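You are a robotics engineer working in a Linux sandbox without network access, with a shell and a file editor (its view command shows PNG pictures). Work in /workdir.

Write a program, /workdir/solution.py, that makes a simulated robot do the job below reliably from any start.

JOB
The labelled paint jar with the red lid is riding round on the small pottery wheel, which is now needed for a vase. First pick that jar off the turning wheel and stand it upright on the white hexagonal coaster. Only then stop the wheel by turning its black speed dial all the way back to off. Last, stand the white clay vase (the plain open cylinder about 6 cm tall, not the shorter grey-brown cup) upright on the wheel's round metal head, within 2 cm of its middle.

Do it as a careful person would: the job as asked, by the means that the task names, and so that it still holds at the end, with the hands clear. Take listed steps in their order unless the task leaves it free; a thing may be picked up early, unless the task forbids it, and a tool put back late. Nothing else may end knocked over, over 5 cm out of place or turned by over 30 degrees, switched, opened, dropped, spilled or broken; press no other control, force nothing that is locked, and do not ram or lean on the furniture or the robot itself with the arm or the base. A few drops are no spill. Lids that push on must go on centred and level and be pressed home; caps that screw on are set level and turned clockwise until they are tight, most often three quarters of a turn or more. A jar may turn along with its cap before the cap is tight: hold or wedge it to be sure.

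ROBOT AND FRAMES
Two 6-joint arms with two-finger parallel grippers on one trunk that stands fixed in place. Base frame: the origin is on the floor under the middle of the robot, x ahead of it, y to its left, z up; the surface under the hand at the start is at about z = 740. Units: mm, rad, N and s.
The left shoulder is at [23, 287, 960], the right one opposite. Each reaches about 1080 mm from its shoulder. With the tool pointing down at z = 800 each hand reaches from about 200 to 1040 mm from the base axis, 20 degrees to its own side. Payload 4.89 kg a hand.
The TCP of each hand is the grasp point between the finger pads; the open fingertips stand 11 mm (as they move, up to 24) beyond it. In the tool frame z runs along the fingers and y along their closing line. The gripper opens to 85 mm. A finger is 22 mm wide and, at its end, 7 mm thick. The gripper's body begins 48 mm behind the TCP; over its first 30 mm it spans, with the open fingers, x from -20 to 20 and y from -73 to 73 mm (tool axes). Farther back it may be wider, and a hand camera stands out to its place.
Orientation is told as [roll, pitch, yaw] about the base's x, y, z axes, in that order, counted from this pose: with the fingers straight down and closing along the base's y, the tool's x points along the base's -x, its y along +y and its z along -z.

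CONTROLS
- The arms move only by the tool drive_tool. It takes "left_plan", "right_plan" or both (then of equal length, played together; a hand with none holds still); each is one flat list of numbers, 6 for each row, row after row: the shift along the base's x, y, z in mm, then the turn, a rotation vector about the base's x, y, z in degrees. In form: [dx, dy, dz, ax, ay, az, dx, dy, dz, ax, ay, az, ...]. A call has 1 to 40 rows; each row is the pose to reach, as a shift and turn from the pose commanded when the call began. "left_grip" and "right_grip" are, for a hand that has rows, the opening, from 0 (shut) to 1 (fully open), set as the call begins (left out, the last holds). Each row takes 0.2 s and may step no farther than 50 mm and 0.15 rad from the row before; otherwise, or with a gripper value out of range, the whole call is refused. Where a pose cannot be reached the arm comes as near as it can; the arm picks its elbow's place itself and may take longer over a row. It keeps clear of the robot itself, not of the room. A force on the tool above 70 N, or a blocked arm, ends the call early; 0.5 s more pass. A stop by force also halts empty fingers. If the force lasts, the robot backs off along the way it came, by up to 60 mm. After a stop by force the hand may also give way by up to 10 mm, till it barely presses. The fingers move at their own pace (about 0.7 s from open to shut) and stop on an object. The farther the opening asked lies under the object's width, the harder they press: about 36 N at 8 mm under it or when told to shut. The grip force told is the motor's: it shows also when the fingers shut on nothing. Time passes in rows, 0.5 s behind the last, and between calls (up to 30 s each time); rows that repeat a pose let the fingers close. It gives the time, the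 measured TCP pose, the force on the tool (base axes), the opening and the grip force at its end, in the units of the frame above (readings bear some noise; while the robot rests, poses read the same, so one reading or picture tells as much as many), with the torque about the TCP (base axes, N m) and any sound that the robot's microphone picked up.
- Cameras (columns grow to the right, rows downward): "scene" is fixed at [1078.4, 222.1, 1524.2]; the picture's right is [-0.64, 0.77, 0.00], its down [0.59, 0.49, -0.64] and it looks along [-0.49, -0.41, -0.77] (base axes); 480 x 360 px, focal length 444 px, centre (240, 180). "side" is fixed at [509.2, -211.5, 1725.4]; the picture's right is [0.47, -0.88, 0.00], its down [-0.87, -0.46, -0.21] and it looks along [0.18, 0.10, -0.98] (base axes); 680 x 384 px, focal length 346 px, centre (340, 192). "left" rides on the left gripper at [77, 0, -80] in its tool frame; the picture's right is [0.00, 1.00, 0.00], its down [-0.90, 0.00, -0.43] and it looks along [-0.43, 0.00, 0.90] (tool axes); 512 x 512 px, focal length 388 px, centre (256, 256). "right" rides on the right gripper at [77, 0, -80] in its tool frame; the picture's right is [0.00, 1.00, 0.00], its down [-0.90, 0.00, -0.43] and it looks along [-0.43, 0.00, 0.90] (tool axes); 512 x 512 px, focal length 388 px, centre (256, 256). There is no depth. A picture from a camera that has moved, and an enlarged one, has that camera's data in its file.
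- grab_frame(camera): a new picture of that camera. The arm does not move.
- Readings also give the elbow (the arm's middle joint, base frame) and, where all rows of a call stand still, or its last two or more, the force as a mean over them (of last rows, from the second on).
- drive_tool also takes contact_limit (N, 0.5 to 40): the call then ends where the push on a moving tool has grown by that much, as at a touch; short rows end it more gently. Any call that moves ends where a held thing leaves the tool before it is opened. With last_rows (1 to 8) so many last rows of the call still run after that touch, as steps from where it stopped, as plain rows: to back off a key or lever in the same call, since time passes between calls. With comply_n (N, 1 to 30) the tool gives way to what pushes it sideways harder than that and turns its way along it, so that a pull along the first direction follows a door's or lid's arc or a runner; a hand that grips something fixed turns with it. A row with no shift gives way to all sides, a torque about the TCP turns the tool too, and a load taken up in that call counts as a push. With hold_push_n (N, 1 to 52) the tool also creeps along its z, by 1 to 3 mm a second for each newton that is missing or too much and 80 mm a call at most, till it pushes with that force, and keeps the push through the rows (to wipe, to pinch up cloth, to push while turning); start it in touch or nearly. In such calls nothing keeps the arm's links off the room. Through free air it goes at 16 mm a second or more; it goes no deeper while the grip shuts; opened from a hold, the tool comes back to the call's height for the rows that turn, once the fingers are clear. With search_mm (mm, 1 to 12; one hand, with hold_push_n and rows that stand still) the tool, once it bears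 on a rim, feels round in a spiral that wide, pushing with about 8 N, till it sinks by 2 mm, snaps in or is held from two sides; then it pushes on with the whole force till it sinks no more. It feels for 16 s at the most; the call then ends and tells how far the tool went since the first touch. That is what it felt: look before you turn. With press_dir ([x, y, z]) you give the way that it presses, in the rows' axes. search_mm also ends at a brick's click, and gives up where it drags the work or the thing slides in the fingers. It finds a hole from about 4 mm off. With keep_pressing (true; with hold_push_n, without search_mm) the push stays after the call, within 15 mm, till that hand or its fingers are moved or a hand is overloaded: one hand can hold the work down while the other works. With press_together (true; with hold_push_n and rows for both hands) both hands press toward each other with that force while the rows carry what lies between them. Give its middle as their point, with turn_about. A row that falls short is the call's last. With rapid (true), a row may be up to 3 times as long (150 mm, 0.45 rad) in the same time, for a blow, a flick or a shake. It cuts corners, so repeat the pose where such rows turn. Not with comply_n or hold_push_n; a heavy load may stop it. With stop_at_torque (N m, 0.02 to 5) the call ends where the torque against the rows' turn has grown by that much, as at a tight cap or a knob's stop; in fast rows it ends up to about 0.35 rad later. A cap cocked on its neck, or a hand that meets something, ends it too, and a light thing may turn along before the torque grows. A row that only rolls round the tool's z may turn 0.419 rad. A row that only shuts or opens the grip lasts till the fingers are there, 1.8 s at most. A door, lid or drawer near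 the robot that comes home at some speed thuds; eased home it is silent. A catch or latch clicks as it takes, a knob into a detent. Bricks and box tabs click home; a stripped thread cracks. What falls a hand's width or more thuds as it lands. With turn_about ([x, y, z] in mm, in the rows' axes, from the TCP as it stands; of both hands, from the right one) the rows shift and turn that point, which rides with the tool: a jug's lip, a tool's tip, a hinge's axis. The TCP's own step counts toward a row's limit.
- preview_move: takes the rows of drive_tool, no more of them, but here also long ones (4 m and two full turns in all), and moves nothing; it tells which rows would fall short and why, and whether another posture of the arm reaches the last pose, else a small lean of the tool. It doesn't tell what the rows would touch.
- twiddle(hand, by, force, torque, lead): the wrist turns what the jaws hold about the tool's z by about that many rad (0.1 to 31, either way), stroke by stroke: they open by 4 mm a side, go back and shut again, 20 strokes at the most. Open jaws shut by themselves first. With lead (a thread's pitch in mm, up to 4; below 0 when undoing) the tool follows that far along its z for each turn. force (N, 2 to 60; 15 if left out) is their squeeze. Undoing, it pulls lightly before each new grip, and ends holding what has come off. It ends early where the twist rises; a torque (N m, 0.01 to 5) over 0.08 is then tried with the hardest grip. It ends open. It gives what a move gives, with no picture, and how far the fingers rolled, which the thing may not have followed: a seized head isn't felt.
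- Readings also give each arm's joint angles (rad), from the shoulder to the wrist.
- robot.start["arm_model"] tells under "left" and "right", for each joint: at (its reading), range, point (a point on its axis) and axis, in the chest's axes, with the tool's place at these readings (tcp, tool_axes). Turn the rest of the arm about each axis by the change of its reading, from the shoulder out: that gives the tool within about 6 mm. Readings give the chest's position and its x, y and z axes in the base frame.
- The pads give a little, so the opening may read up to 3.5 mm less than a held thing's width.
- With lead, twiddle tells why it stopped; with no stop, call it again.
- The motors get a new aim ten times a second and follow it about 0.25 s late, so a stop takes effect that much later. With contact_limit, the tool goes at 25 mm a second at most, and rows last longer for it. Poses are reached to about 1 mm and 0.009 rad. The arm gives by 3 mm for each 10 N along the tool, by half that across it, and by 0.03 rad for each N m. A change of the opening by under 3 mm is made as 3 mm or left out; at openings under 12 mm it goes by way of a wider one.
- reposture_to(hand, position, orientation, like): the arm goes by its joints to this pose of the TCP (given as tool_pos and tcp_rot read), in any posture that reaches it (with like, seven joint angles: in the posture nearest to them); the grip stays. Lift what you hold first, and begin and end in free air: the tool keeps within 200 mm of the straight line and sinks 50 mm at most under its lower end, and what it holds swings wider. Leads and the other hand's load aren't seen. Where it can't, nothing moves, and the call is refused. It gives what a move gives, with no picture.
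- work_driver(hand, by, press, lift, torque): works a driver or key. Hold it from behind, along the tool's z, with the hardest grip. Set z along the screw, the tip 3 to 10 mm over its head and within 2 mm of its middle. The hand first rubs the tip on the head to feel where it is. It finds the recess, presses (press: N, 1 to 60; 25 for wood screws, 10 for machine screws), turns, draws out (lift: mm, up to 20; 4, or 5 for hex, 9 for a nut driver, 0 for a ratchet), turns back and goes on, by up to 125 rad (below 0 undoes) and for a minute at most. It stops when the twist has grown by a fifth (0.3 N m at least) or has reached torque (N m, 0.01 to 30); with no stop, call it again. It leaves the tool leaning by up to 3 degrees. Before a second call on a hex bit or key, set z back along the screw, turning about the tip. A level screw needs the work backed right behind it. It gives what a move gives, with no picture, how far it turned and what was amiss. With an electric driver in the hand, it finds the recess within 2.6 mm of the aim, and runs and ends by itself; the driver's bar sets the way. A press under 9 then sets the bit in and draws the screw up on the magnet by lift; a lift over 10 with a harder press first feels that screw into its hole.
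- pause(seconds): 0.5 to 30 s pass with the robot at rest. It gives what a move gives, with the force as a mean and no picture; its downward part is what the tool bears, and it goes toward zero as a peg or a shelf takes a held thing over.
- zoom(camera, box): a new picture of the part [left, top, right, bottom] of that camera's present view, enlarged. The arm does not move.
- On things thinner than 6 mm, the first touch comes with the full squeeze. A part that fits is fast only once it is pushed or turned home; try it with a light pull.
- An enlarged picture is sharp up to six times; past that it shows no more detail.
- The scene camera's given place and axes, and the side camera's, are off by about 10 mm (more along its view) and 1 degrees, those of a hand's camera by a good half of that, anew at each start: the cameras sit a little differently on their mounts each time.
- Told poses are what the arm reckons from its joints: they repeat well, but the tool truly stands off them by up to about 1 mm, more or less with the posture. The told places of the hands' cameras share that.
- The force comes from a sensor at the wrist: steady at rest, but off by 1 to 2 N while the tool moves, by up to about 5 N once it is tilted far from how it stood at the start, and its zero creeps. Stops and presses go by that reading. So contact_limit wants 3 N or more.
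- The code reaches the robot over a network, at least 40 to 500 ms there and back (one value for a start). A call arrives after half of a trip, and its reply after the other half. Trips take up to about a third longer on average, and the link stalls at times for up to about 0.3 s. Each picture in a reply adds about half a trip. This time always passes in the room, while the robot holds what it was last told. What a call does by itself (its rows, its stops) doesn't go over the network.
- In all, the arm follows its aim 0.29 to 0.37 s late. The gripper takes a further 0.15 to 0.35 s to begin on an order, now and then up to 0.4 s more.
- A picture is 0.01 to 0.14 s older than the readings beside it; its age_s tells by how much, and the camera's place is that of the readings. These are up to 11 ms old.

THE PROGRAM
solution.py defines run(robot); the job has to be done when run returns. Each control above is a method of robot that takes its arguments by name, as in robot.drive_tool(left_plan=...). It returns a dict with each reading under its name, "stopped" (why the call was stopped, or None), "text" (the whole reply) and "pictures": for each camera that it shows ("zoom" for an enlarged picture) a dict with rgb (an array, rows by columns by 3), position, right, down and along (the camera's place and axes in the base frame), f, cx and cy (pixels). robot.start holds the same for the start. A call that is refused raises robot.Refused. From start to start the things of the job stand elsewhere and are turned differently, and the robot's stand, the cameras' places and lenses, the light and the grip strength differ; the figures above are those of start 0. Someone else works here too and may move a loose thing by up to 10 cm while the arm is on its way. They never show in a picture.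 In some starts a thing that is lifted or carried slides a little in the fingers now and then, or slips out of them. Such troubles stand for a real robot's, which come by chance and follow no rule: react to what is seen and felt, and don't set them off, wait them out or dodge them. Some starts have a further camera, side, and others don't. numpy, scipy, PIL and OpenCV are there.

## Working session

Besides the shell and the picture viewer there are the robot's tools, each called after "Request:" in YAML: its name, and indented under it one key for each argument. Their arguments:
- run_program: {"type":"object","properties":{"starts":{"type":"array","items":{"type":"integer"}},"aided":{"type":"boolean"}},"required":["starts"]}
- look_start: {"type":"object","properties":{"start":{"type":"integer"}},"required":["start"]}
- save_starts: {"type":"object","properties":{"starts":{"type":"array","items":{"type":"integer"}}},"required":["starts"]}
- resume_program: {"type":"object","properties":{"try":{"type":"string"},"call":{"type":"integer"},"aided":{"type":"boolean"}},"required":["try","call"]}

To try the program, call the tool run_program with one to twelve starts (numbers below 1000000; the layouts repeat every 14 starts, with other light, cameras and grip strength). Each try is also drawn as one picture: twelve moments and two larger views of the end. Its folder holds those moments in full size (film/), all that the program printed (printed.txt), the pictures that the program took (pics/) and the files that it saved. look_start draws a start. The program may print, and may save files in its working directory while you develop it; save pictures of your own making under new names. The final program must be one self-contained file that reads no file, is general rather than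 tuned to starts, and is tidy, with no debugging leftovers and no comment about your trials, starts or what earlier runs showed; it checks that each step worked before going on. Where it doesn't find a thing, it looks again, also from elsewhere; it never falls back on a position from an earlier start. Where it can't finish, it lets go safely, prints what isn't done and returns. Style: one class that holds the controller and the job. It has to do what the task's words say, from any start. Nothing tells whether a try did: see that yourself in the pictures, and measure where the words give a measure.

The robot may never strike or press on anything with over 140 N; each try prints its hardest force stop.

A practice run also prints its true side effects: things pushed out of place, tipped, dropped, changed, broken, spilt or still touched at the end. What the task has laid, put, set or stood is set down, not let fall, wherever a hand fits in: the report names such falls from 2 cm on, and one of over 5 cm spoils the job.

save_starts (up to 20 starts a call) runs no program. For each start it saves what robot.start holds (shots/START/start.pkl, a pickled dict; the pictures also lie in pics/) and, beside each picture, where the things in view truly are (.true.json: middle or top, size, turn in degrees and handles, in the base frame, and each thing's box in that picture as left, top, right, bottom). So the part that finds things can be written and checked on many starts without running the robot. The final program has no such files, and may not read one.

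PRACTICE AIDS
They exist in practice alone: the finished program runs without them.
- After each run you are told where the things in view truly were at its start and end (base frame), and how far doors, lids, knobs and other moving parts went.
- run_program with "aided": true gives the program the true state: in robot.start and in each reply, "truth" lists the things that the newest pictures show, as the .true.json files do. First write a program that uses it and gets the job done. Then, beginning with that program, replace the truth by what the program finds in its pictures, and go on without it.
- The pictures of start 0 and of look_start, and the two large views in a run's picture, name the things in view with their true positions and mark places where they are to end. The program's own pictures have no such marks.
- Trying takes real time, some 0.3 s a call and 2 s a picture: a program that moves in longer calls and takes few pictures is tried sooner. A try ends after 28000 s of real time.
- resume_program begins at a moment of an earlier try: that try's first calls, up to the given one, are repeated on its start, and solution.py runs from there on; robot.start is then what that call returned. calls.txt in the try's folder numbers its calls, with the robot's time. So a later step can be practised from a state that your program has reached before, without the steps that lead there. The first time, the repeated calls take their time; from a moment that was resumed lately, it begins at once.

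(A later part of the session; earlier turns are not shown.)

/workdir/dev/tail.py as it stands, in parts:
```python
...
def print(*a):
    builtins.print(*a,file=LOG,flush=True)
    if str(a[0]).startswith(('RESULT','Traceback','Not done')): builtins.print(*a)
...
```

```bash
cd /workdir; cat dev/show.sh; grep -v "^    search\|^    body" runs/046_start88/log.txt | cut -c1-260 | sed -n 25,130p
```

```text
#!/bin/sh
# show.sh run-dir [from-pattern] [to-pattern]
grep -v -e "TRUTH paper towel" -e "TRUTH art brush" -e "pause {" -e "grab_frame" -e "zoom {" /workdir/runs/$1/log.txt | sed -n "/${2:-.}/,/${3:-ZZZ}/p" | sed -e 's/ T \[[^]]*\]//' -e "s/'//g" -e 's/  */ /g' | cut -c1-${W:-200}
  #15 t=34.9 l rows=7 {'left_grip': 1.0} -> [920.9 -64.6 962.1 -21.4  26.8] F [-0.3 -1.2  0.3] T [0.19, -0.01, 0.05] open 85.1 0.1  
  #16 pause {'seconds': 0.5}
  #17 grab_frame {'camera': 'left'}
transfer jar coaster
  #18 t=38.9 l rows=6 {'left_grip': 1.0} -> [ 917.5  -61.9 1025.5  -21.9   30.2] F [ 0.3 -1.6  0.1] T [0.24, 0.05, 0.07] open 85.1 0.1  
  #19 pause {'seconds': 0.5}
  #20 grab_frame {'camera': 'left'}
pick jar right [973.6 -84.7 876.4  12.2  40. ]
park left
  #21 t=46.6 l rows=24 {'left_grip': 1.0} -> [ 419.8  479.6 1089.6   -0.2    0. ] F [-0.1 -0.2 -0.5] T [0.04, -0.01, 0.0] open 85.1 0.0  
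  #22 t=52.4 r rows=24 {'right_grip': 1.0} -> [934.8 -93.  946.5  12.4  40.3] F [ 1.8  1.6 -0.8] T [-0.17, 0.08, -0.08] open 85.1 0.0  
  #23 pause {'seconds': 0.5}
  #24 grab_frame {'camera': 'right'}
  #25 t=58.9 r rows=19 {'contact_limit': 8, 'right_grip': 1.0} -> [912.1 -94.8 876.4  12.3  39.9] F [ 1.8  1.8 -0.4] T [-0.19, 0.14, -0.09] open 85.1 0.0  
  #26 t=66.7 r rows=34 {'contact_limit': 8} -> [922.2 -92.5 876.9  12.3  39.9] F [ 1.4  1.9 -1. ] T [-0.2, 0.04, -0.14] open 85.1 0.0  
  #27 t=74.4 r rows=34 {'contact_limit': 8} -> [931.9 -91.6 876.4  12.3  39.9] F [ 1.4  2.  -1. ] T [-0.22, 0.05, -0.14] open 85.1 0.0  
  #28 t=82.1 r rows=34 {'contact_limit': 8} -> [941.8 -88.8 876.1  12.3  39.9] F [ 1.9  1.9 -1. ] T [-0.21, 0.09, -0.13] open 85.1 0.1  
  #29 t=89.6 r rows=33 {'contact_limit': 8} -> [951.5 -86.8 876.3  12.3  39.9] F [ 1.8  1.5 -0.9] T [-0.17, 0.09, -0.09] open 85.1 0.1  
  #30 t=97.3 r rows=33 {'contact_limit': 8} -> [961.8 -84.5 876.5  12.3  39.9] F [ 1.8  1.5 -1.2] T [-0.15, 0.07, -0.1] open 85.1 0.0  
      TRUTH orbit 12.5
  #31 t=104.9 r rows=33 {'contact_limit': 8} -> [970.8 -82.7 876.2  12.3  39.9] F [ 1.5  1.8 -0.6] T [-0.2, 0.08, -0.12] open 85.1 0.1  
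      TRUTH orbit 11.4
  #32 t=107.2 r rows=3 {'right_grip': 0.0} -> [970.9 -82.9 876.4  12.2  39.9] F [ 1.5  1.8 -1. ] T [-0.22, 0.03, -0.12] open 52.5 39.2  
      TRUTH orbit 15.0
  #33 t=109.1 r rows=5 {} -> [970.7 -82.9 905.9  12.4  40.2] F [ 1.5  1.8 -1.2] T [-0.19, 0.05, -0.13] open 42.2 0.0 stopped in row 5 (right hand): the held thing left the tool 
      TRUTH orbit 56.8
let_go
  #34 t=111.6 r rows=3 {'right_grip': 1.0} -> [970.8 -82.8 905.9  12.3  40.1] F [ 1.9  1.6 -1.1] T [-0.16, 0.08, -0.11] open 85.1 0.1  heard: thud
      TRUTH red paint jar [1056. -280.  767.] tilt 90 now None
  #35 t=114.5 r rows=9 {} -> [932.  -91.2 976.5  12.4  40.2] F [ 1.8  1.7 -1.2] T [-0.17, 0.05, -0.12] open 85.1 0.0  
  = pick False
  #36 t=117.0 r rows=8 {'right_grip': 1.0} -> [ 932.   -77.5 1025.3   13.1   20.9] F [ 1.2  0.9 -0.7] T [-0.12, 0.1, -0.03] open 85.1 0.0  
  #37 pause {'seconds': 0.5}
  #38 grab_frame {'camera': 'right'}
find_fallen jar [966.  -69.7 905.4]
  #39 t=123.3 r rows=10 {'right_grip': 1.0} -> [ 939.  -157.8 1000.   -30.    22.1] F [ 0.2  1.  -0.3] T [-0.13, -0.02, -0.03] open 85.1 0.0  
  #40 pause {'seconds': 0.5}
  #41 grab_frame {'camera': 'right'}
  #42 t=129.0 r rows=15 {'right_grip': 1.0} -> [ 976.4 -348.3  999.6   60.1   24.8] F [ 1.6  1.  -0.4] T [-0.13, 0.21, 0.05] open 85.1 0.1  
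  #43 pause {'seconds': 0.5}
  #44 grab_frame {'camera': 'right'}
park right
  #45 t=136.3 r rows=21 {'right_grip': 1.0} -> [ 419.5 -480.2 1089.7    0.1    0.3] F [0.4 0.  0.1] T [0.01, 0.05, 0.0] open 85.1 0.1  
  #46 pause {'seconds': 0.5}
  #47 grab_frame {'camera': 'scene'}
  #48 pause {'seconds': 0.5}
  #49 grab_frame {'camera': 'side'}
  #50 t=144.7 r rows=15 {'right_grip': 1.0} -> [ 731.1 -243.  1030.1    3.4   45.1] F [ 1.6  1.9 -0.7] T [-0.2, 0.07, -0.15] open 85.1 0.0  
  #51 pause {'seconds': 0.5}
  #52 grab_frame {'camera': 'right'}
find_fallen jar [1067.8 -221.7  803.4]
  #53 t=152.6 r rows=13 {'right_grip': 1.0} -> [ 970.  -416.3  999.8   60.1   24.8] F [ 1.6  0.8 -0.2] T [-0.11, 0.2, 0.07] open 85.1 0.0  
  #54 pause {'seconds': 0.5}
  #55 grab_frame {'camera': 'right'}
  #56 t=158.6 r rows=16 {'right_grip': 1.0} -> [ 945.6 -207.5  999.8  -40.2   22.2] F [ 0.1  0.8 -0.3] T [-0.12, -0.05, -0.03] open 85.1 0.0  
  #57 pause {'seconds': 0.5}
  #58 grab_frame {'camera': 'right'}
  = find_fallen (array([1058.4, -283.7,  762.3]), array([ 0.2, -1. ,  0. ]))
stand_up jar [1058.4 -283.7  762.3] [ 0.2 -1.   0. ]
free_spot jar
  #59 t=166.5 r rows=13 {'right_grip': 1.0} -> [ 692.4  -57.7 1029.7   19.3   -5.9] F [ 0.1 -0.1 -0.1] T [0.01, 0.01, 0.0] open 85.1 0.1  
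  #60 pause {'seconds': 0.5}
  #61 grab_frame {'camera': 'right'}
  #62 t=170.0 r rows=4 {'right_grip': 1.0} -> [ 649.  -101.  1030.1   17.1   -5.9] F [-0.3  0.  -0.2] T [0.0, -0.03, 0.0] open 85.1 0.1  
  #63 pause {'seconds': 0.5}
  #64 grab_frame {'camera': 'right'}
  = free_spot [ 648.4 -101.2  803.4]
  #65 t=176.4 r rows=20 {} -> [1063.3 -283.9  944.9    8.2   31.7] F [-1.4  1.  -2.3] T [-0.1, -0.23, -0.04] open 85.1 0.6 stopped in row 20 (right hand): the force on the tool passed its limit at 94 N (the readings are from after the stop) 
      TRUTH water sprayer trigger [ 937. -289.  920.] tilt None now -0.0
      TRUTH water sprayer [ 961. -310.  853.] tilt 3 now None
  #66 t=178.8 r rows=7 {'right_grip': 1.0} -> [ 999.7 -282.1  959.9    0.4   22.1] F [ 1.9  0.7 -0.3] T [-0.13, 0.12, -0.02] open 85.1 0.2  
  #67 pause {'seconds': 0.5}
  #68 grab_frame {'camera': 'right'}
find_fallen jar [1058.4 -283.7  789.3]
  #69 t=185.5 r rows=11 {'right_grip': 1.0} -> [ 961.9  -75.8 1000.4    0.1   30.9] F [ 1.2  1.4 -0.7] T [-0.18, 0.04, -0.09] open 85.1 0.1  
      TRUTH water sprayer trigger [ 945. -285.  920.] tilt None now -0.0
      TRUTH water sprayer [ 966. -307.  852.] tilt 0 now None
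  #70 pause {'seconds': 0.5}
  #71 grab_frame {'camera': 'right'}
  #72 t=191.1 r rows=12 {'right_grip': 1.0} -> [ 720.3 -284.5 1029.7    0.2   44.8] F [ 1.4  2.1 -1.1] T [-0.23, 0.0, -0.2] open 85.1 0.1  
  #73 pause {'seconds': 0.5}
  #74 grab_frame {'camera': 'right'}
find_fallen jar [1058.4 -283.7  789.3]
  #75 t=199.1 r rows=13 {'right_grip': 1.0} -> [ 968.9 -418.6  999.6   59.6   25.4] F [1.4 0.7 0. ] T [-0.11, 0.19, 0.07] open 85.1 0.0  
  #76 pause {'seconds': 0.5}
  #77 grab_frame {'camera': 'right'}
  #78 t=205.0 r rows=16 {'right_grip': 1.0} -> [ 944.  -209.  1000.1  -39.8   21.9] F [ 0.3  0.8 -0.5] T [-0.13, -0.02, -0.03] open 85.1 0.0  
  #79 pause {'seconds': 0.5}
  #80 grab_frame {'camera': 'right'}
  = find_fallen (array([1057.6, -283.1,  762.3]), array([ 0.2, -1. ,  0. ]))
stand_up jar [1057.6 -283.1  762.3] [ 0.2 -1.   0. ]
free_spot jar
  #81 t=211.9 r rows=13 {'right_grip': 1.0} -> [ 692.3  -57.7 1029.9   19.4   -6.1] F [-0.2 -0.1  0.3] T [0.04, -0.03, 0.0] open 85.1 0.1  
  #82 pause {'seconds': 0.5}
  #83 grab_frame {'camera': 'right'}
  #84 t=215.3 r rows=4 {'right_grip': 1.0} -> [ 649.3 -101.2 1030.    16.7   -6. ] F [0.  0.2 0.5] T [-0.01, 0.0, 0.0] open 85.1 0.1  
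  #85 pause {'seconds': 0.5}
  #86 grab_frame {'camera': 'right'}
  = free_spot [ 648.4 -101.2  803.4]
  #87 t=221.7 r rows=20 {} -> [1038.9 -289.8  914.2    8.7   19.2] F [ 1.3  1.1 -0.7] T [-0.13, 0.17, -0.02] open 85.1 0.1 stopped in row 20 (right hand): the force on the tool passed its limit at 101 N (the readings are from after the stop) 
      TRUTH water sprayer trigger [ 937. -288.  920.] tilt None now -0.0
      TRUTH water sprayer [ 961. -310.  853.] tilt 3 now None
  #88 t=224.1 r rows=7 {'right_grip': 1.0} -> [1009.5 -277.7  967.3    0.5   23.1] F [ 0.9  1.3 -0.2] T [-0.17, 0.08, -0.07] open 85.1 0.1  
      TRUTH water sprayer trigger [ 945. -285.  920.] tilt None now -0.0
      TRUTH water sprayer [ 966. -307.  852.] tilt 0 now None
  #89 pause {'seconds': 0.5}
```

View /workdir/runs/046_start88/film.png

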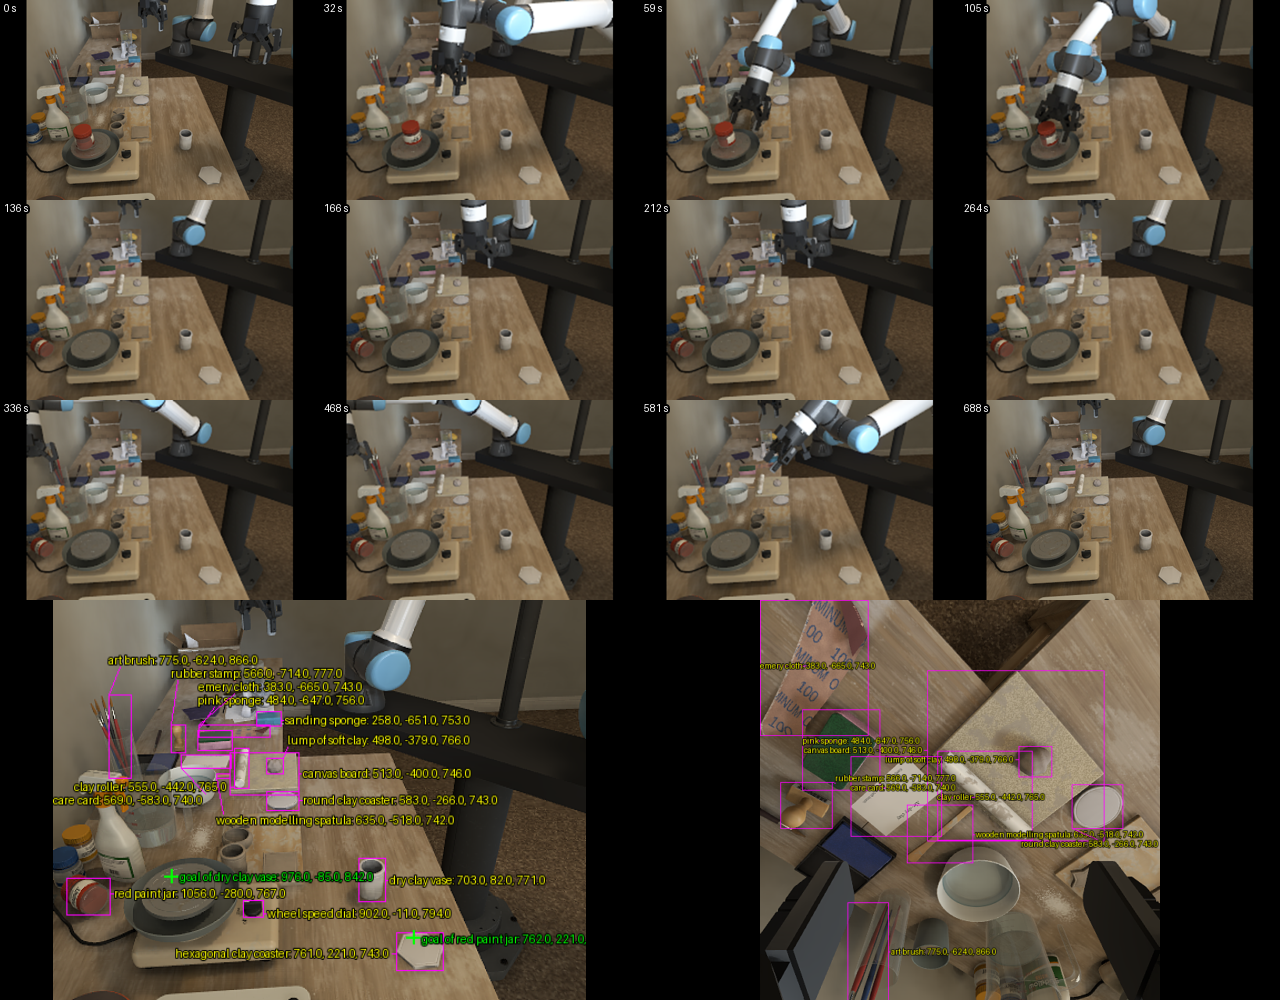

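```bash
cd /workdir; cat dev/rec.py | head -40; for f in $(grep -l "left the tool" runs/*/log.txt); do echo "== $f"; grep -v "^    search\|^    body\|pause\|grab_frame" $f | grep -B4 -A4 "left the tool" | sed -e 's/ T \[[^]]*\]//' -e 's/ F \[[^]]*\]//' -e "s/'//g" -e 's/  */ /g' | cut -c1-130; done | head -330
```

```text
import sys,re,glob
for pat in sys.argv[1:]:
  for d in sorted(glob.glob(f'/workdir/runs/{pat}'),key=lambda d:int(d.split('start')[1].split('_')[0])):
    print('==',d.split('/')[-1]); out=[]; last=None
    for l in open(d+'/log.txt'):
        l=re.sub(r' +',' ',l.strip()).replace('[ ','[')
        if l.startswith('INJECT'): print(' '.join(out)); out=[l]
        elif 'left the tool' in l: out.append('DROP'+l.split()[0])
        elif l.startswith('body'): last=l
        elif l.startswith('= find_fallen'): out.append('F:'+last[last.index(']')+2:]); last=None
        elif l.startswith('find_fallen') and last: out.append('nf'+last.split('] ')[1][:4]); last=None
        elif l.startswith('stand_up'): out.append('STAND')
        elif l.startswith('pick'): out.append('pick')
        elif l.startswith('= pick False'): out.append('FAIL')
        elif l.startswith('set_down'): out.append('set'+re.sub(r'\.\d?','',l[l.index('['):]))
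        elif 'contact_limit\': 8' in l and 'stopped' in l: out.append('BLOCKED'+l.split()[0])
        elif l.startswith(('RESULT','Not done','Traceback')): out.append(l)
        elif l.startswith('TRUTH') and not re.match('TRUTH (orbit|red paint jar|dry clay vase|wheel speed|art brush|paper towel)',l): out.append('MOVED '+l[6:].split(' tilt')[0])
        elif 'stopped in' in l and 'as much as was asked' not in l and 'torque' not in l: out.append('STOP'+l.split()[0])
    print(' '.join(out))
== runs/008_start0/log.txt
 #67 t=151.6 r rows=5 {} -> [ 554.9 -189. 813.7 10.9 30.1] open 52.1 35.8 
 TRUTH red paint jar [ 556. -189. 807.] tilt 0 now None
 = pick True
set_down jar [ 540.9 -192.4 810.4] coaster
 #68 t=153.8 r rows=11 {} -> [ 510.9 -197.2 909.9 10.9 30.2] open 0.0 18.2 stopped in row 7 (right hand): the held thing left the 
 TRUTH red paint jar [ 545. -265. 767.] tilt 90 now None
let_go
 #69 t=155.5 r rows=2 {right_grip: 0.12} -> [ 510.9 -197.2 910. 10.9 30.1] open 10.1 0.1 
 TRUTH red paint jar [ 542. -250. 767.] tilt 90 now None
== runs/009_start4/log.txt
 #28 t=63.2 r rows=5 {} -> [975.3 -85. 908.3 12.2 30.2] open 53.5 43.0 
 TRUTH red paint jar [986. -83. 902.] tilt 0 now None
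 = pick True
set_down jar [761.3 220.9 810.4] coaster
 #29 t=65.8 r rows=17 {} -> [851.2 92.4 920.2 24.7 30.4] open 0.0 18.1 stopped in row 9 (right hand): the held thing left the tool
 TRUTH red paint jar [865. 54. 771.] tilt 2 now None
let_go
 #30 t=67.6 r rows=2 {right_grip: 0.12} -> [851.3 92.3 919.9 24.9 30.3] open 10.1 0.1 
 #31 t=69.6 r rows=2 {right_grip: 1.0} -> [851.3 92.3 919.9 24.9 30.3] open 85.3 0.1 
== runs/009_start8/log.txt
 #44 t=98.0 r rows=5 {} -> [671.4 78.4 813. 29.5 30. ] open 52.8 29.7 
 TRUTH red paint jar [672. 78. 807.] tilt 1 now None
 = pick True
set_down jar [680.7 84.2 810.4] coaster
 #45 t=100.2 r rows=10 {} -> [680.1 84. 910.4 29.5 30.1] open 0.0 9.4 stopped in row 7 (right hand): the held thing left the tool 
 TRUTH red paint jar [667. 96. 777.] tilt 1 now None
let_go
 #46 t=101.9 r rows=2 {right_grip: 0.12} -> [679.9 83.9 910.5 29.5 30.2] open 10.0 0.1 
 #47 t=103.9 r rows=2 {right_grip: 1.0} -> [680. 83.9 910.5 29.5 30.2] open 85.2 0.0 
== runs/010_start8/log.txt
RESULT 101.7 [671.2, 78.2, 852.7] 52.8 30.0 None [672.0, 78.0, 847.0]
 #3 t=103.5 r rows=5 {} -> [671.4 78.4 872.6 29.5 29.9] open 52.8 29.5 
 TRUTH red paint jar [672. 78. 866.] tilt 1 now None
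RESULT 103.5 [671.4, 78.4, 872.6] 52.8 29.5 None [672.0, 78.0, 866.0]
 #4 t=105.6 r rows=5 {} -> [671. 78. 892.6 29.4 30. ] open 42.0 0.9 stopped in row 5 (right hand): the held thing left the tool he
 TRUTH red paint jar [642. 113. 774.] tilt 13 now None
RESULT 105.6 [671.0, 78.0, 892.6] 42.0 0.9 stopped in row 5 (right hand): the held thing left the tool; the commanded pose is now 
 #5 t=107.4 r rows=5 {} -> [671. 78. 912.3 29.4 30. ] open 0.0 19.3 
RESULT 107.4 [671.0, 78.0, 912.3] 0.0 19.3 None [642.0, 113.0, 774.0]
== runs/019_start33/log.txt
 #31 t=98.6 l rows=5 {} -> [748.2 578.8 906.9 23.9 39.9] open 50.4 25.9 
 TRUTH orbit 6.3
 = pick True
set_down jar [369.8 382.2 781.4 63.5 40. ]
 #32 t=100.9 l rows=19 {} -> [582.3 492.6 923.7 41.3 39.9] open 20.0 2.2 stopped in row 8 (left hand): the held thing left the too
 TRUTH red paint jar [504. 525. 774.] tilt 179 now None
let_go
 #33 t=103.3 l rows=3 {left_grip: 1.0} -> [582.3 492.5 923.9 41.3 39.9] open 85.2 0.1 
 TRUTH red paint jar [491. 523. 773.] tilt 180 now None
== runs/021_start37/log.txt
 TRUTH red paint jar [1023. -46. 902.] tilt 0 now None
 = pick True
set_down jar [579.9 -71.7 781.4 21.5 40. ]
INJECT jar 80 of 428
 #33 t=112.6 r rows=6 {} -> [927. -52.9 930.7 15.1 40.9] open 1.3 14.0 stopped in row 6 (right hand): the held thing left the tool
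 TRUTH red paint jar [919. -50. 869.] tilt 31 now None
 #34 t=114.2 r rows=4 {right_grip: 0.72} -> [867.5 -57.2 920.5 16.1 40. ] open 61.1 0.0 
 TRUTH red paint jar [837. -90. 776.] tilt 90 now None
 TRUTH damp clay cup [ 865. -132. 774.] tilt 0 now None
== runs/022_start37/log.txt
 TRUTH red paint jar [1021. -46. 901.] tilt 0 now None
 = pick True
set_down jar [579.5 -71.5 781.4 21.5 40. ]
INJECT jar 80 of 428
 #33 t=105.0 r rows=6 {} -> [936.9 -53. 925.7 15. 39.9] open 0.0 13.3 stopped in row 5 (right hand): the held thing left the tool 
 TRUTH orbit 11.2
 #34 t=106.4 r rows=3 {right_grip: 0.0} -> [937. -53.1 925.6 15. 39.8] open 0.0 15.6 
 TRUTH orbit 10.6
let_go
== runs/023_start42/log.txt
 #287 t=738.2 r rows=12 {contact_limit: 8} -> [ 665.3 -719.2 767.4 -17.2 -4.7] open 81.5 0.7 
 TRUTH art brush [ 775. -695. 866.] tilt 84 now None
 TRUTH art brush [ 787. -698. 866.] tilt 87 now None
 TRUTH art brush [ 802. -690. 866.] tilt 90 now None
 #288 t=741.8 r rows=3 {right_grip: 0.0} -> [ 667.6 -719.4 779.1 -17.2 -4.1] open 0.0 25.2 stopped in row 1 (right hand): the held
 TRUTH ink pad [ 662. -740. 747.] tilt 0 now None
 TRUTH ink pad lid [ 714. -791. 745.] tilt None now 180.0
 TRUTH art brush [ 775. -695. 866.] tilt 84 now None
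 TRUTH art brush [ 787. -698. 866.] tilt 87 now None
== runs/023_start43/log.txt
 #75 t=233.5 l rows=25 {} -> [801. 61.5 839.3 -79.4 45.3] open 85.0 0.1 
 #76 t=235.7 l rows=7 {contact_limit: 8, left_grip: 0.85} -> [800.9 61.6 815.5 -79.6 44.8] open 72.5 0.0 
 #77 t=238.9 l rows=12 {contact_limit: 8} -> [801.2 61.9 769.2 -79.5 44.8] open 72.5 0.1 
 #78 t=240.9 l rows=3 {left_grip: 0.0} -> [801.4 61.9 769.7 -79.3 44.9] open 54.2 20.9 
 #79 t=242.7 l rows=5 {} -> [801.1 62. 799.6 -79.3 44.9] open 46.0 4.0 stopped in row 5 (left hand): the held thing left the tool 
 TRUTH red paint jar [803. 56. 766.] tilt 92 now None
 #80 t=244.1 l rows=21 {contact_limit: 4} -> [801.4 62.6 802.7 -79.4 45. ] open 42.5 16.6 stopped in row 3 (left hand): the force 
let_go
 #81 t=246.4 l rows=3 {left_grip: 1.0} -> [800.4 62.2 801.4 -79.4 45. ] open 85.0 0.0 
== runs/025_start44/log.txt
 #63 t=168.4 l rows=5 {} -> [321.4 307.2 811.2 59.9 39.9] open 52.4 41.1 
 TRUTH red paint jar [322. 308. 807.] tilt 0 now None
 = pick True
set_down jar [708.6 579.2 876.4 25.4 40. ]
 #64 t=170.0 l rows=18 {} -> [321.1 307.1 922.7 59.7 39.9] open 0.0 12.8 stopped in row 4 (left hand): the held thing left the too
 TRUTH red paint jar [331. 325. 777.] tilt 2 now None
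let_go
 #65 t=172.3 l rows=3 {left_grip: 1.0} -> [321.2 307. 922.7 59.7 39.9] open 85.2 0.1 
 #66 t=175.0 l rows=9 {} -> [300.9 272.4 992.6 59.7 39.9] open 85.2 0.2 
== runs/025_start50/log.txt
 #177 t=440.8 l rows=25 {} -> [848.8 405.3 841.5 93.3 -65.1] open 85.1 0.1 
 #178 t=442.9 l rows=7 {contact_limit: 8, left_grip: 0.78} -> [848.3 406. 816.2 93.8 -65.1] open 66.4 0.1 
 #179 t=445.9 l rows=11 {contact_limit: 8} -> [848.4 405.5 772.4 93.8 -65.1] open 66.4 0.1 
 #180 t=447.7 l rows=3 {left_grip: 0.0} -> [848.6 405.5 772.4 93.8 -64.9] open 46.5 24.6 
 #181 t=449.4 l rows=5 {} -> [848.9 405.5 802.5 93.9 -64.9] open 35.6 0.2 stopped in row 5 (left hand): the held thing left the to
 TRUTH dry clay vase [861. 404. 763.] tilt 88 now None
let_go
 #182 t=452.1 l rows=3 {left_grip: 1.0} -> [849.1 405.3 802.7 93.9 -64.9] open 85.1 0.0 
 #183 t=454.6 l rows=9 {} -> [851.2 366. 872.7 93.9 -64.8] open 85.1 0.1 
--
 #215 t=536.6 l rows=7 {contact_limit: 8, left_grip: 0.78} -> [860.1 404.9 814.2 54. 50. ] open 66.4 0.2 
 #216 t=539.8 l rows=12 {contact_limit: 8} -> [861.3 404.7 768.4 54. 50. ] open 66.4 0.1 
 TRUTH dry clay vase [865. 407. 762.] tilt 89 now None
 #217 t=541.7 l rows=3 {left_grip: 0.0} -> [861.3 404.6 768.8 53.6 50. ] open 45.9 24.7 
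 #218 t=543.7 l rows=5 {} -> [861.1 404. 807.2 53.7 50.6] open 14.0 5.7 stopped in row 5 (left hand): the held thing left the tool
 TRUTH dry clay vase [869. 413. 762.] tilt 89 now None
let_go
 #219 t=547.1 l rows=3 {left_grip: 1.0} -> [860.4 404.1 808.4 53.8 50.9] open 84.8 0.0 
 #220 t=549.6 l rows=9 {} -> [837.7 372.4 871.1 53.8 50.1] open 84.8 0.1 
--
 #261 t=646.1 l rows=3 {left_grip: 0.0} -> [869.3 127.3 774.1 61.3 -34.7] open 45.9 24.9 
 #262 t=647.8 l rows=5 {} -> [869.2 127. 803.9 61.3 -34.7] open 45.9 25.0 
 TRUTH dry clay vase [863. 115. 792.] tilt 89 now None
set_down vase [947.1 284.2 781. -0.1 55. ]
 #263 t=649.4 l rows=26 {} -> [869.8 127.9 924.4 61.5 -34.4] open 19.9 2.5 stopped in row 6 (left hand): the held thing left the t
 TRUTH dry clay vase [864. 215. 763.] tilt 88 now None
let_go
 #264 t=651.9 l rows=3 {left_grip: 1.0} -> [869.9 127.9 924.2 61.5 -34.5] open 85.1 0.1 
 TRUTH dry clay vase [755. 287. 762.] tilt 89 now None
== runs/025_start55/log.txt
 #91 t=262.5 r rows=5 {} -> [793.4 161.5 811.8 30.1 47.5] open 50.8 29.7 
 TRUTH red paint jar [810. 171. 777.] tilt 0 now None
 = pick True
set_down jar [1053. -84.7 876.4 16.3 47.5]
 #92 t=264.3 r rows=15 {} -> [815.9 139.4 926.2 29.1 47.3] open 25.9 1.9 stopped in row 6 (right hand): the held thing left the to
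 TRUTH red paint jar [831. 128. 774.] tilt 14 now None
let_go
 #93 t=266.7 r rows=3 {right_grip: 1.0} -> [816.1 139. 926. 29.1 47.3] open 85.0 0.0 
 #94 t=269.4 r rows=9 {} -> [781.2 119.5 996.3 29.1 47.3] open 85.0 0.1 
--
 #120 t=330.4 l rows=5 {} -> [728.4 127.1 805. -13. 40. ] open 53.5 29.2 
 TRUTH red paint jar [729. 127. 800.] tilt 0 now None
 = pick True
set_down jar [795.3 164. 781.4 -9.3 40. ]
 #121 t=332.2 l rows=12 {} -> [739.1 133.8 924.8 -12.6 39.9] open 5.9 2.4 stopped in row 5 (left hand): the held thing left the to
 TRUTH red paint jar [730. 134. 770.] tilt 0 now None
let_go
 #122 t=334.7 l rows=3 {left_grip: 1.0} -> [738.9 133.6 924.7 -12.6 40. ] open 85.0 0.1 
 #123 t=337.3 l rows=9 {} -> [700.3 142. 994.6 -12.6 40. ] open 85.0 0.0 
== runs/026_start44/log.txt
 TRUTH red paint jar [601. 478. 801.] tilt 3 now None
 TRUTH damp clay cup [641. 428. 774.] tilt 0 now None
 = pick True
set_down jar [324.7 310.8 781.4 60.5 40. ]
 #58 t=152.2 l rows=19 {} -> [576.9 464.3 925.7 92.1 40.3] open 0.0 16.5 stopped in row 6 (left hand): the held thing left the too
 TRUTH red paint jar [605. 421. 776.] tilt 90 now None
 TRUTH damp clay cup [655. 422. 774.] tilt 0 now None
let_go
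 #59 t=154.6 l rows=3 {left_grip: 1.0} -> [577.1 464.3 925.7 92.2 40.2] open 85.2 0.0 
== runs/028_start60/log.txt
 #147 t=327.8 l rows=3 {left_grip: 0.0} -> [858.9 116.3 769.7 66.7 -54.8] open 52.4 31.7 
 #148 t=329.5 l rows=5 {} -> [858.7 116.2 799. 66.6 -55.1] open 52.4 31.3 
 TRUTH red paint jar [858. 114. 795.] tilt 92 now None
set_down jar [692.4 -55. 774.4 -27.2 35. ]
 #149 t=332.2 l rows=29 {} -> [834.5 94.5 924.9 54.6 -43.3] open 0.0 24.5 stopped in row 8 (left hand): the held thing left the to
 TRUTH red paint jar [825. 30. 767.] tilt 93 now None
let_go
 #150 t=334.3 l rows=3 {left_grip: 1.0} -> [834.3 94.5 925. 54.6 -43.3] open 85.2 0.0 
 #151 t=336.8 l rows=9 {} -> [807.1 63.3 995. 54.6 -43.3] open 85.2 0.0 
== runs/028_start61/log.txt
 #31 t=90.1 l rows=5 {} -> [747.5 579. 906.3 23.7 40.2] open 52.0 29.2 
 TRUTH red paint jar [741. 576. 902.] tilt 0 now None
 = pick True
set_down jar [370.6 381.4 781.4 68.3 40. ]
 #32 t=92.5 l rows=19 {} -> [566.8 483.8 925.1 45.4 40.1] open 0.0 1.7 stopped in row 8 (left hand): the held thing left the tool 
 TRUTH red paint jar [538. 456. 767.] tilt 90 now None
 TRUTH damp clay tile [605. 413. 752.] tilt 0 now None
let_go
 #33 t=94.6 l rows=3 {left_grip: 1.0} -> [567. 483.8 925.1 45.5 40.1] open 84.8 0.1 
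--
 #75 t=187.5 l rows=5 {} -> [470.5 816.4 805.1 57.4 40.2] open 53.2 29.6 
 TRUTH red paint jar [470. 816. 799.] tilt 0 now None
 = pick True
set_down jar [370.6 381.4 781.4 68.3 40. ]
 #76 t=189.6 l rows=22 {} -> [461.5 776.1 924.8 58.7 40.1] open 0.0 13.8 stopped in row 6 (left hand): the held thing left the too
 TRUTH red paint jar [480. 813. 770.] tilt 0 now None
let_go
 #77 t=192.0 l rows=3 {left_grip: 1.0} -> [461.8 776.2 924.6 58.6 40. ] open 84.8 0.1 
 #78 t=194.6 l rows=9 {} -> [440.4 742.1 994.7 58.6 40. ] open 84.8 0.1 
== runs/028_start62/log.txt
 #29 t=86.5 l rows=39 {contact_limit: 8} -> [698.1 628.9 875.8 29.7 40.1] open 79.2 0.1 
 TRUTH orbit 11.3
 #30 t=89.2 l rows=3 {left_grip: 0.0} -> [698. 628.9 876. 29.8 40. ] open 52.8 33.0 
 TRUTH orbit 12.5
 #31 t=91.2 l rows=5 {} -> [698.1 629. 906. 29.7 39.7] open 31.2 2.1 stopped in row 5 (left hand): the held thing left the tool 
 TRUTH red paint jar [726. 525. 861.] tilt 50 now None
let_go
 #32 t=94.1 l rows=3 {left_grip: 1.0} -> [698.1 628.9 906.1 29.7 39.7] open 84.8 0.1 
 TRUTH red paint jar [768. 415. 770.] tilt 0 now None
== runs/032_start62/log.txt
 #86 t=204.3 l rows=5 {} -> [378.1 394.3 811.8 65.2 39.9] open 52.5 33.5 
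 TRUTH red paint jar [379. 395. 807.] tilt 1 now None
 = pick True
set_down jar [447.6 453.3 781.4 55.1 40. ]
 #87 t=206.0 l rows=13 {} -> [384.5 399.8 925.4 64.6 40.2] open 1.3 2.1 stopped in row 5 (left hand): the held thing left the tool
 TRUTH red paint jar [404. 432. 774.] tilt 16 now None
let_go
 #88 t=208.4 l rows=3 {left_grip: 1.0} -> [384.7 399.7 925.5 64.7 40.2] open 85.1 0.2 
 #89 t=211.0 l rows=9 {} -> [367.2 363.6 995.2 64.7 40.3] open 85.1 0.1 
--
 #192 t=417.0 l rows=5 {} -> [377.2 393.8 811.2 65.1 39.8] open 53.6 33.4 
 TRUTH red paint jar [378. 395. 806.] tilt 0 now None
 = pick True
set_down jar [295. 431.2 781.4 102.4 40. ]
 #193 t=418.8 l rows=15 {} -> [377. 393.6 921.3 65.1 39.8] open 0.0 26.8 stopped in row 4 (left hand): the held thing left the too
 TRUTH red paint jar [378. 396. 777.] tilt 0 now None
let_go
 #194 t=421.2 l rows=3 {left_grip: 1.0} -> [377. 393.5 921.4 65.1 39.8] open 85.1 0.1 
 #195 t=423.8 l rows=9 {} -> [359.9 356.9 991.6 65.3 39.9] open 85.1 0.0 
--
 #348 t=731.9 l rows=5 {} -> [375.8 393.4 811.2 65. 39.8] open 52.0 33.8 
 TRUTH red paint jar [376. 394. 807.] tilt 0 now None
 = pick True
set_down jar [428.5 315.5 781.4 39.6 40. ]
 #349 t=734.0 l rows=14 {} -> [390.4 372. 925.3 58.5 40.1] open 0.0 17.7 stopped in row 6 (left hand): the held thing left the too
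 TRUTH red paint jar [393. 446. 773.] tilt 12 now None
let_go
 #350 t=736.1 l rows=3 {left_grip: 1.0} -> [390.3 372. 925.4 58.5 40.1] open 85.1 0.0 
 #351 t=738.7 l rows=9 {} -> [369.4 338.1 995. 58.5 40.1] open 85.1 0.2 
== runs/034_start72/log.txt
 TRUTH red paint jar [691. 575. 902.] tilt 0 now None
 = pick True
set_down jar [322.7 310.1 781.4 60.4 40. ]
INJECT jar 112 of 460
 #32 t=94.6 l rows=7 {} -> [605.8 511. 925.1 33.9 40. ] open 38.1 1.9 stopped in row 7 (left hand): the held thing left the tool 
 TRUTH red paint jar [605. 456. 777.] tilt 85 now None
 TRUTH damp clay cup [645. 428. 774.] tilt 0 now None
 #33 t=95.9 l rows=3 {left_grip: 0.0} -> [605.9 510.9 925.2 33.9 40. ] open 0.0 19.5 
let_go
== runs/039_start80/log.txt
 #32 t=100.4 r rows=5 {} -> [970.5 -85. 906.3 12.6 39.7] open 53.3 26.0 
 TRUTH red paint jar [968. -86. 902.] tilt 1 now None
 = pick True
set_down jar [634.2 -8.8 781.4 24.7 40. ]
 #33 t=103.6 r rows=17 {} -> [679.5 -19.5 924.9 22.9 40. ] open 0.0 19.8 stopped in row 11 (right hand): the held thing left the t
 TRUTH red paint jar [683. 73. 770.] tilt 0 now None
let_go
 #34 t=105.8 r rows=3 {right_grip: 1.0} -> [679.6 -19.5 925.1 23. 40.1] open 85.1 0.0 
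 #35 t=108.5 r rows=9 {} -> [642.6 -35.3 994.6 23. 40.1] open 85.1 0.1 
== runs/044_start76/log.txt
 #159 t=406.4 l rows=38 {contact_limit: 8} -> [696.8 627.6 876.6 29.5 40.2] open 78.8 0.0 
 TRUTH orbit 11.2
 #160 t=408.9 l rows=3 {left_grip: 0.0} -> [696.8 627.5 876.5 29.5 40.1] open 54.0 28.7 
 TRUTH orbit 9.8
 #161 t=410.3 l rows=5 {} -> [697.4 627.9 906.8 29.5 40.1] open 31.2 2.0 stopped in row 5 (left hand): the held thing left the too
 TRUTH red paint jar [693. 699. 870.] tilt 17 now None
let_go
 #162 t=412.6 l rows=3 {left_grip: 1.0} -> [697.5 627.9 906.6 29.5 40.1] open 85.3 0.0 
 TRUTH red paint jar [580. 741. 780.] tilt 59 now None
--
 #875 t=2065.8 l rows=5 {} -> [422.1 754.3 803.2 58.4 39.8] open 53.2 28.4 
 TRUTH red paint jar [422. 754. 800.] tilt 0 now None
 = pick True
set_down jar [700. 630. 876.4 29.6 40. ]
 #876 t=2067.7 l rows=15 {} -> [423.6 753.5 925.4 58.4 39.9] open 3.2 2.2 stopped in row 6 (left hand): the held thing left the to
 TRUTH red paint jar [433. 747. 770.] tilt 0 now None
let_go
 #877 t=2069.9 l rows=3 {left_grip: 1.0} -> [423.7 753.9 925.4 58.4 39.8] open 84.8 0.0 
 #878 t=2072.5 l rows=9 {} -> [402.4 719.7 994.5 58.4 39.8] open 84.8 0.1 
== runs/045_start72/log.txt
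 #310 t=1084.2 l rows=39 {contact_limit: 8} -> [695.8 579.5 875.5 25.8 40.2] open 85.1 0.0 
 TRUTH orbit 10.0
 #311 t=1086.7 l rows=3 {left_grip: 0.0} -> [695.9 579.5 875.7 25.6 40.2] open 53.1 23.5 
 TRUTH orbit 14.3
 #312 t=1088.1 l rows=5 {} -> [695.9 579.5 905.7 25.7 40.2] open 42.2 0.2 stopped in row 5 (left hand): the held thing left the to
 TRUTH red paint jar [706. 513. 871.] tilt 14 now None
 TRUTH red paint jar [773. 378. 767.] tilt 90 now None
 seat [17.3 23.2] err [ 35.2 128.2]
 #315 t=1091.6 l rows=7 {} -> [684.7 571.6 905.6 25.7 40.2] open 0.0 18.6 
== runs/045_start76/log.txt
 #300 t=1052.6 l rows=39 {contact_limit: 8} -> [695.3 630.9 876. 29.7 39.9] open 85.3 0.1 
 TRUTH orbit 11.7
 #301 t=1055.1 l rows=3 {left_grip: 0.0} -> [694.9 631.5 876.4 29.8 39.9] open 53.2 27.9 
 TRUTH orbit 15.5
 #302 t=1057.1 l rows=5 {} -> [695.3 631.4 908.6 29.9 40. ] open 0.0 17.3 stopped in row 5 (left hand): the held thing left the to
 TRUTH red paint jar [803. 535. 783.] tilt 121 now None
let_go
 #303 t=1059.4 l rows=3 {left_grip: 1.0} -> [695.3 631.2 907.9 29.8 40.1] open 84.8 0.0 
 TRUTH red paint jar [845. 537. 770.] tilt 0 now None
== runs/046_start88/log.txt
 #31 t=104.9 r rows=33 {contact_limit: 8} -> [970.8 -82.7 876.2 12.3 39.9] open 85.1 0.1 
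 TRUTH orbit 11.4
 #32 t=107.2 r rows=3 {right_grip: 0.0} -> [970.9 -82.9 876.4 12.2 39.9] open 52.5 39.2 
 TRUTH orbit 15.0
 #33 t=109.1 r rows=5 {} -> [970.7 -82.9 905.9 12.4 40.2] open 42.2 0.0 stopped in row 5 (right hand): the held thing left the too
 TRUTH orbit 56.8
let_go
 #34 t=111.6 r rows=3 {right_grip: 1.0} -> [970.8 -82.8 905.9 12.3 40.1] open 85.1 0.1 heard: thud
 TRUTH red paint jar [1056. -280. 767.] tilt 90 now None
```

```bash
cd /workdir; cat dev/exp35.py; sed -n 28,36p runs/046_start88/calls.txt | cut -c1-200; cat > solution.py <<'E'
import numpy as np, cv2
np.set_printoptions(suppress=True, precision=1)
def show(o,tag):
    t={x['name']:x for x in o.get('truth') or []}.get('red paint jar')
    p=np.array(o['right_tool_pos'])
    print(tag,round(o['time_s'],1),p,'open',o['right_opening'],o['right_grip_force'],'F',o['right_ft_force'],'T',o['right_torque'],None if t is None else (np.array(t['centre'])-p,t.get('tilt'),t.get('turn')),o.get('stopped'))
def run(robot):
    show(robot.start,'start')
    for k in range(14):
        o=robot.drive_tool(right_plan=[0,0,3,0,0,0]); show(o,k)
        if o['stopped']: break
E
```

```text
class Trials(Dev):
    def dial_on(self):
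        off = bearing(self.places["wheel"] - self.places["dial"]) + DIAL_OFF
        now=self.robot.truth[NAMES['dial']]['now']; tilts = np.arange(25, 56, 2.5)
        stages = [self.dial_poses([a], tilts) for a in np.linspace(off, off-60, 5)]
        c,hand=cheapest((self.strain(h, stages+[shifted(stages[0],back=30,up=40)], 12, but="dial").min(),h) for h in HANDS)
        t=tilts[self.strain(hand, stages+[shifted(stages[0],back=30,up=40)], 12, but="dial").argmin()]
        p=self.dial_poses([off-now],[t])[0]; self.use(hand)
        self.travel(hand,shifted(p,back=30,up=40),opening=24); self.move(hand,[p],step=8); self.set_opening(hand,0)
        self.follow(hand,self.dial_poses(np.r_[np.arange(off-now,off-61,-5),off-61.5,off-61.5],[t]))
        self.set_opening(hand,15); self.move(hand,[shifted(self.pose(hand),back=35,up=35)],step=15)
    def set_opening(self,hand,opening):
        if opening==0: self.before=self.orbit()
        super().set_opening(hand,opening)
        if opening==0: self.off=self.true('jar')-self.pose(hand)[:3]; self.closed=self.opening(hand)
    def orbit(self): return round(float(apart(self.true('jar'),self.W)),1) if self.true('jar')[2]>865 and self.robot.truth[NAMES['jar']]['tilt']<10 else 99
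    def run(self):
        rng=np.random.default_rng(int(self.robot.start['left_tool_pos'][0]*10))
        self.W=W=self.true('wheel').astype(float); self.places['dial']=at_height(self.true('dial'),TOP['dial'])
        self.places['coaster']=at_height(self.true('coaster'),747); self.places['vase']=at_height(self.true('vase'),803)
        top=W+HEIGHT['jar']*UP
        for k in range(N):
            self.places['wheel']=W+np.r_[rng.normal(0,1.2,2),0]; self.places['jar']=self.true('jar')*[1,1,0]+top*[0,0,1]; r=self.orbit()
            c,hand,pose,_=self.plan('jar',self.places['wheel']+HEIGHT['jar']*UP,self.places['coaster']+HEIGHT['jar']*UP)
            if np.isinf(c): c,pose,hand=min([(*self.grip_pose(h,'jar',self.places['wheel']+HEIGHT['jar']*UP,t),h) for h in HANDS for t in (40,45,50)],key=lambda c:c[0])
            fw,side=heading(pose[3]),heading(pose[3]+90); self.off=np.zeros(3); self.closed=self.before=None
            ok=self.pick('jar',hand,pose.copy())
            print('TRIAL',dict(r=r,r2=self.before,e=round(float((self.pose(hand)[:3]-W)@side),1),x=round(float(self.off@fw),1),op=self.closed,ok=bool(ok),dial=self.robot.truth[NAMES['dial']]['now']))
            self.places['wheel']=W
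            if k==N-1: break
            if ok:
                here=self.pose(hand); here[:3]+=(W+30*UP-self.true('jar')); self.move(hand,[shifted(here,up=8)],step=10); self.lower(shifted(here,up=-3)); self.let_go()
            if self.orbit()>40: print('TRIAL lost'); break
            for _ in range(3):
                if self.robot.truth[NAMES['dial']]['now']>2: self.turn_dial(self.robot.truth[NAMES['dial']]['now'])
            self.use(hand); p=pose.copy(); p[:2]=self.true('jar')[:2]
            self.travel(hand,shifted(p,**HOVER),opening=85); self.move(hand,[shifted(p,up=40),p],step=15); self.set_opening(hand,0)
            p[:2]=(W-(rng.choice(RS)+1.2)*fw-self.off)[:2]
            self.move(hand,[p],step=5); self.let_go(); self.dial_on()
        print('RESULT trials',k+1)
N=11; RS=[15.6,15.6,15.6,15.6,22,28]
def run(robot):
    j=Trials(Spy(robot))
    try: j.run()
    except Exception as e: print('RESULT',repr(e)); print(' '+traceback.format_exc())
28 82.1 s drive_tool
29 89.6 s drive_tool
30 97.3 s drive_tool
31 104.9 s drive_tool
32 107.2 s drive_tool
33 109.1 s drive_tool
34 111.6 s drive_tool
35 114.5 s drive_tool
36 117.0 s drive_tool
```

Request:
resume_program:
  try: "046_start88"
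  call: 32
  aided: true

```text
start 88: the program ran to its end; ended at 126 s after 14 calls; force stops 0; side effects: red paint/cap is still touched; picture: runs/047_start88/film.png
truly, at the start (base frame, mm): red paint jar middle [989.0, -94.0, 872.0], turned -33.0 degrees; hexagonal clay coaster middle [761.0, 221.0, 743.0], turned -162.0 degrees; wheel speed dial middle [902.0, -11.0, 794.0], turned to 60.0 degrees (shut 0.0, open 120.0); dry clay vase middle [703.0, 82.0, 771.0], turned -149.0 degrees; top of the wheel head top [976.0, -85.0, 842.0], turned -23.0 degrees; lump of soft clay middle [498.0, -379.0, 766.0]; round clay coaster middle [583.0, -266.0, 743.0], turned -135.0 degrees; canvas board middle [513.0, -400.0, 746.0], turned -135.0 degrees; clay roller middle [555.0, -442.0, 765.0], turned -135.0 degrees; unpainted clay star middle [723.0, -264.0, 752.0], turned -135.0 degrees; ware board middle [742.0, -170.0, 744.0], turned -135.0 degrees; damp clay bowl middle [772.0, -206.0, 762.0], turned -135.0 degrees; water bowl middle [714.0, -453.0, 768.0], turned -135.0 degrees; damp clay tile middle [762.0, -90.0, 752.0], turned -135.0 degrees
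truly, at the end (base frame, mm): red paint jar middle [943.0, -88.0, 896.0], turned -70.0 degrees; hexagonal clay coaster middle [761.0, 221.0, 743.0], turned -162.0 degrees; wheel speed dial middle [902.0, -11.0, 794.0], turned to 60.0 degrees (shut 0.0, open 120.0); dry clay vase middle [703.0, 82.0, 771.0], turned -149.0 degrees; top of the wheel head top [976.0, -85.0, 842.0], turned -142.0 degrees; red paint jar lid middle [942.0, -89.0, 923.0], turned -70.0 degrees; wheel head middle [976.0, -85.0, 838.0], turned to 47872.7 degrees (shut 0.0, open 180.0); mini pottery wheel middle [955.0, -64.0, 787.0], turned -135.0 degrees; water sprayer trigger middle [944.0, -286.0, 920.0], turned to -0.0 degrees (shut 0.0, open 20.0); damp clay cup middle [831.0, -145.0, 774.0], turned -135.0 degrees; mini pottery wheel cord middle [1087.0, -220.0, 757.0]; water sprayer middle [965.0, -308.0, 852.0], turned -45.0 degrees; mini pottery wheel plug middle [1119.0, -285.0, 852.0], turned -135.0 degrees; damp clay tile middle [762.0, -90.0, 752.0], turned -135.0 degrees; grinding disc middle [1177.0, -42.0, 746.0], turned -135.0 degrees; kitchen scale tare button middle [968.0, 142.0, 759.0], slid to -0.0 (shut 0.0, open 2.0)
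truly, parts that move: wheel speed dial turns from 0 (shut) to 120 (open) degrees: 60 at the start, 60 to 60 on the way, 60 at the end; wheel head turns from 0 (shut) to 180 (open) degrees: 5842.7 at the start, 5842.7 to 47872.7 on the way, 47872.7 at the end; kitchen scale tare button slides from 0 (shut) to 2 (open) mm: -0 at the start, -0 to -0 on the way, -0 at the end; water sprayer trigger turns from 0 (shut) to 20 (open) degrees: -0 at the start, -0 to -0 on the way, -0 at the end
start 107.2 [970.6 -82.9 876.4] open 52.5 39.2 F [1.5, 1.8, -1.0] T [-0.22, 0.03, -0.12] (array([-9.6, -2.1, -4.4]), 0, None) None
0 108.4 [970.6 -82.9 879.2] open 52.5 39.4 F [1.6, 1.6, -1.8] T [-0.17, 0.06, -0.12] (array([-9.6, -2.1, -4.2]), 0, None) None
1 109.5 [970.7 -82.9 882. ] open 52.5 39.0 F [1.9, 1.6, -2.0] T [-0.15, 0.07, -0.12] (array([-8.7, -2.1, -5. ]), 0, None) None
2 110.6 [970.8 -82.8 884.9] open 52.5 39.1 F [1.9, 1.7, -2.0] T [-0.17, 0.08, -0.11] (array([-8.8, -2.2, -4.9]), 0, None) None
3 111.8 [971.  -82.8 888.4] open 52.5 38.6 F [1.9, 1.3, -2.0] T [-0.13, 0.08, -0.07] (array([-9. , -2.2, -4.4]), 0, None) None
4 112.9 [971.1 -82.7 891.3] open 52.5 38.7 F [1.6, 1.8, -2.1] T [-0.17, 0.04, -0.13] (array([-9.1, -2.3, -4.3]), 0, None) None
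5 115.6 [970.6 -82.9 894.5] open 48.5 31.6 F [2.2, 0.9, 1.9] T [-0.29, 0.18, -0.09] (array([-27.6,  -5.1, -22.5]), 2, None) None
6 117.6 [971.  -83.  897.4] open 48.8 31.4 F [1.9, 2.1, -2.0] T [-0.2, 0.05, -0.15] (array([-28. ,  -5. , -22.4]), 2, None) None
7 118.8 [970.4 -82.1 900.2] open 48.8 31.0 F [2.0, 1.7, -2.2] T [-0.17, 0.05, -0.1] (array([-28.4,  -4.9, -22.2]), 2, None) None
8 119.9 [970.5 -82.2 903.9] open 48.8 31.1 F [1.6, 1.9, -2.1] T [-0.2, 0.02, -0.14] (array([-27.5,  -4.8, -21.9]), 2, None) None
9 121.0 [970.5 -82.2 906.8] open 48.8 30.5 F [1.8, 1.7, -2.4] T [-0.16, 0.03, -0.12] (array([-27.5,  -4.8, -21.8]), 2, None) None
10 122.2 [970.8 -82.1 909.4] open 48.8 31.2 F [1.8, 1.6, -2.0] T [-0.16, 0.05, -0.12] (array([-27.8,  -4.9, -22.4]), 2, None) None
11 123.3 [970.7 -82.  912.3] open 48.8 30.5 F [1.9, 1.7, -1.9] T [-0.17, 0.06, -0.13] (array([-27.7,  -5. , -22.3]), 2, None) None
12 124.4 [970.4 -82.6 916. ] open 48.8 30.8 F [1.6, 1.8, -2.3] T [-0.18, -0.01, -0.13] (array([-27.4,  -5.4, -22. ]), 2, None) None
13 125.5 [970.5 -82.5 918.8] open 48.8 30.6 F [1.8, 1.7, -2.1] T [-0.16, 0.04, -0.11] (array([-27.5,  -5.5, -22.8]), 2, None) None
```

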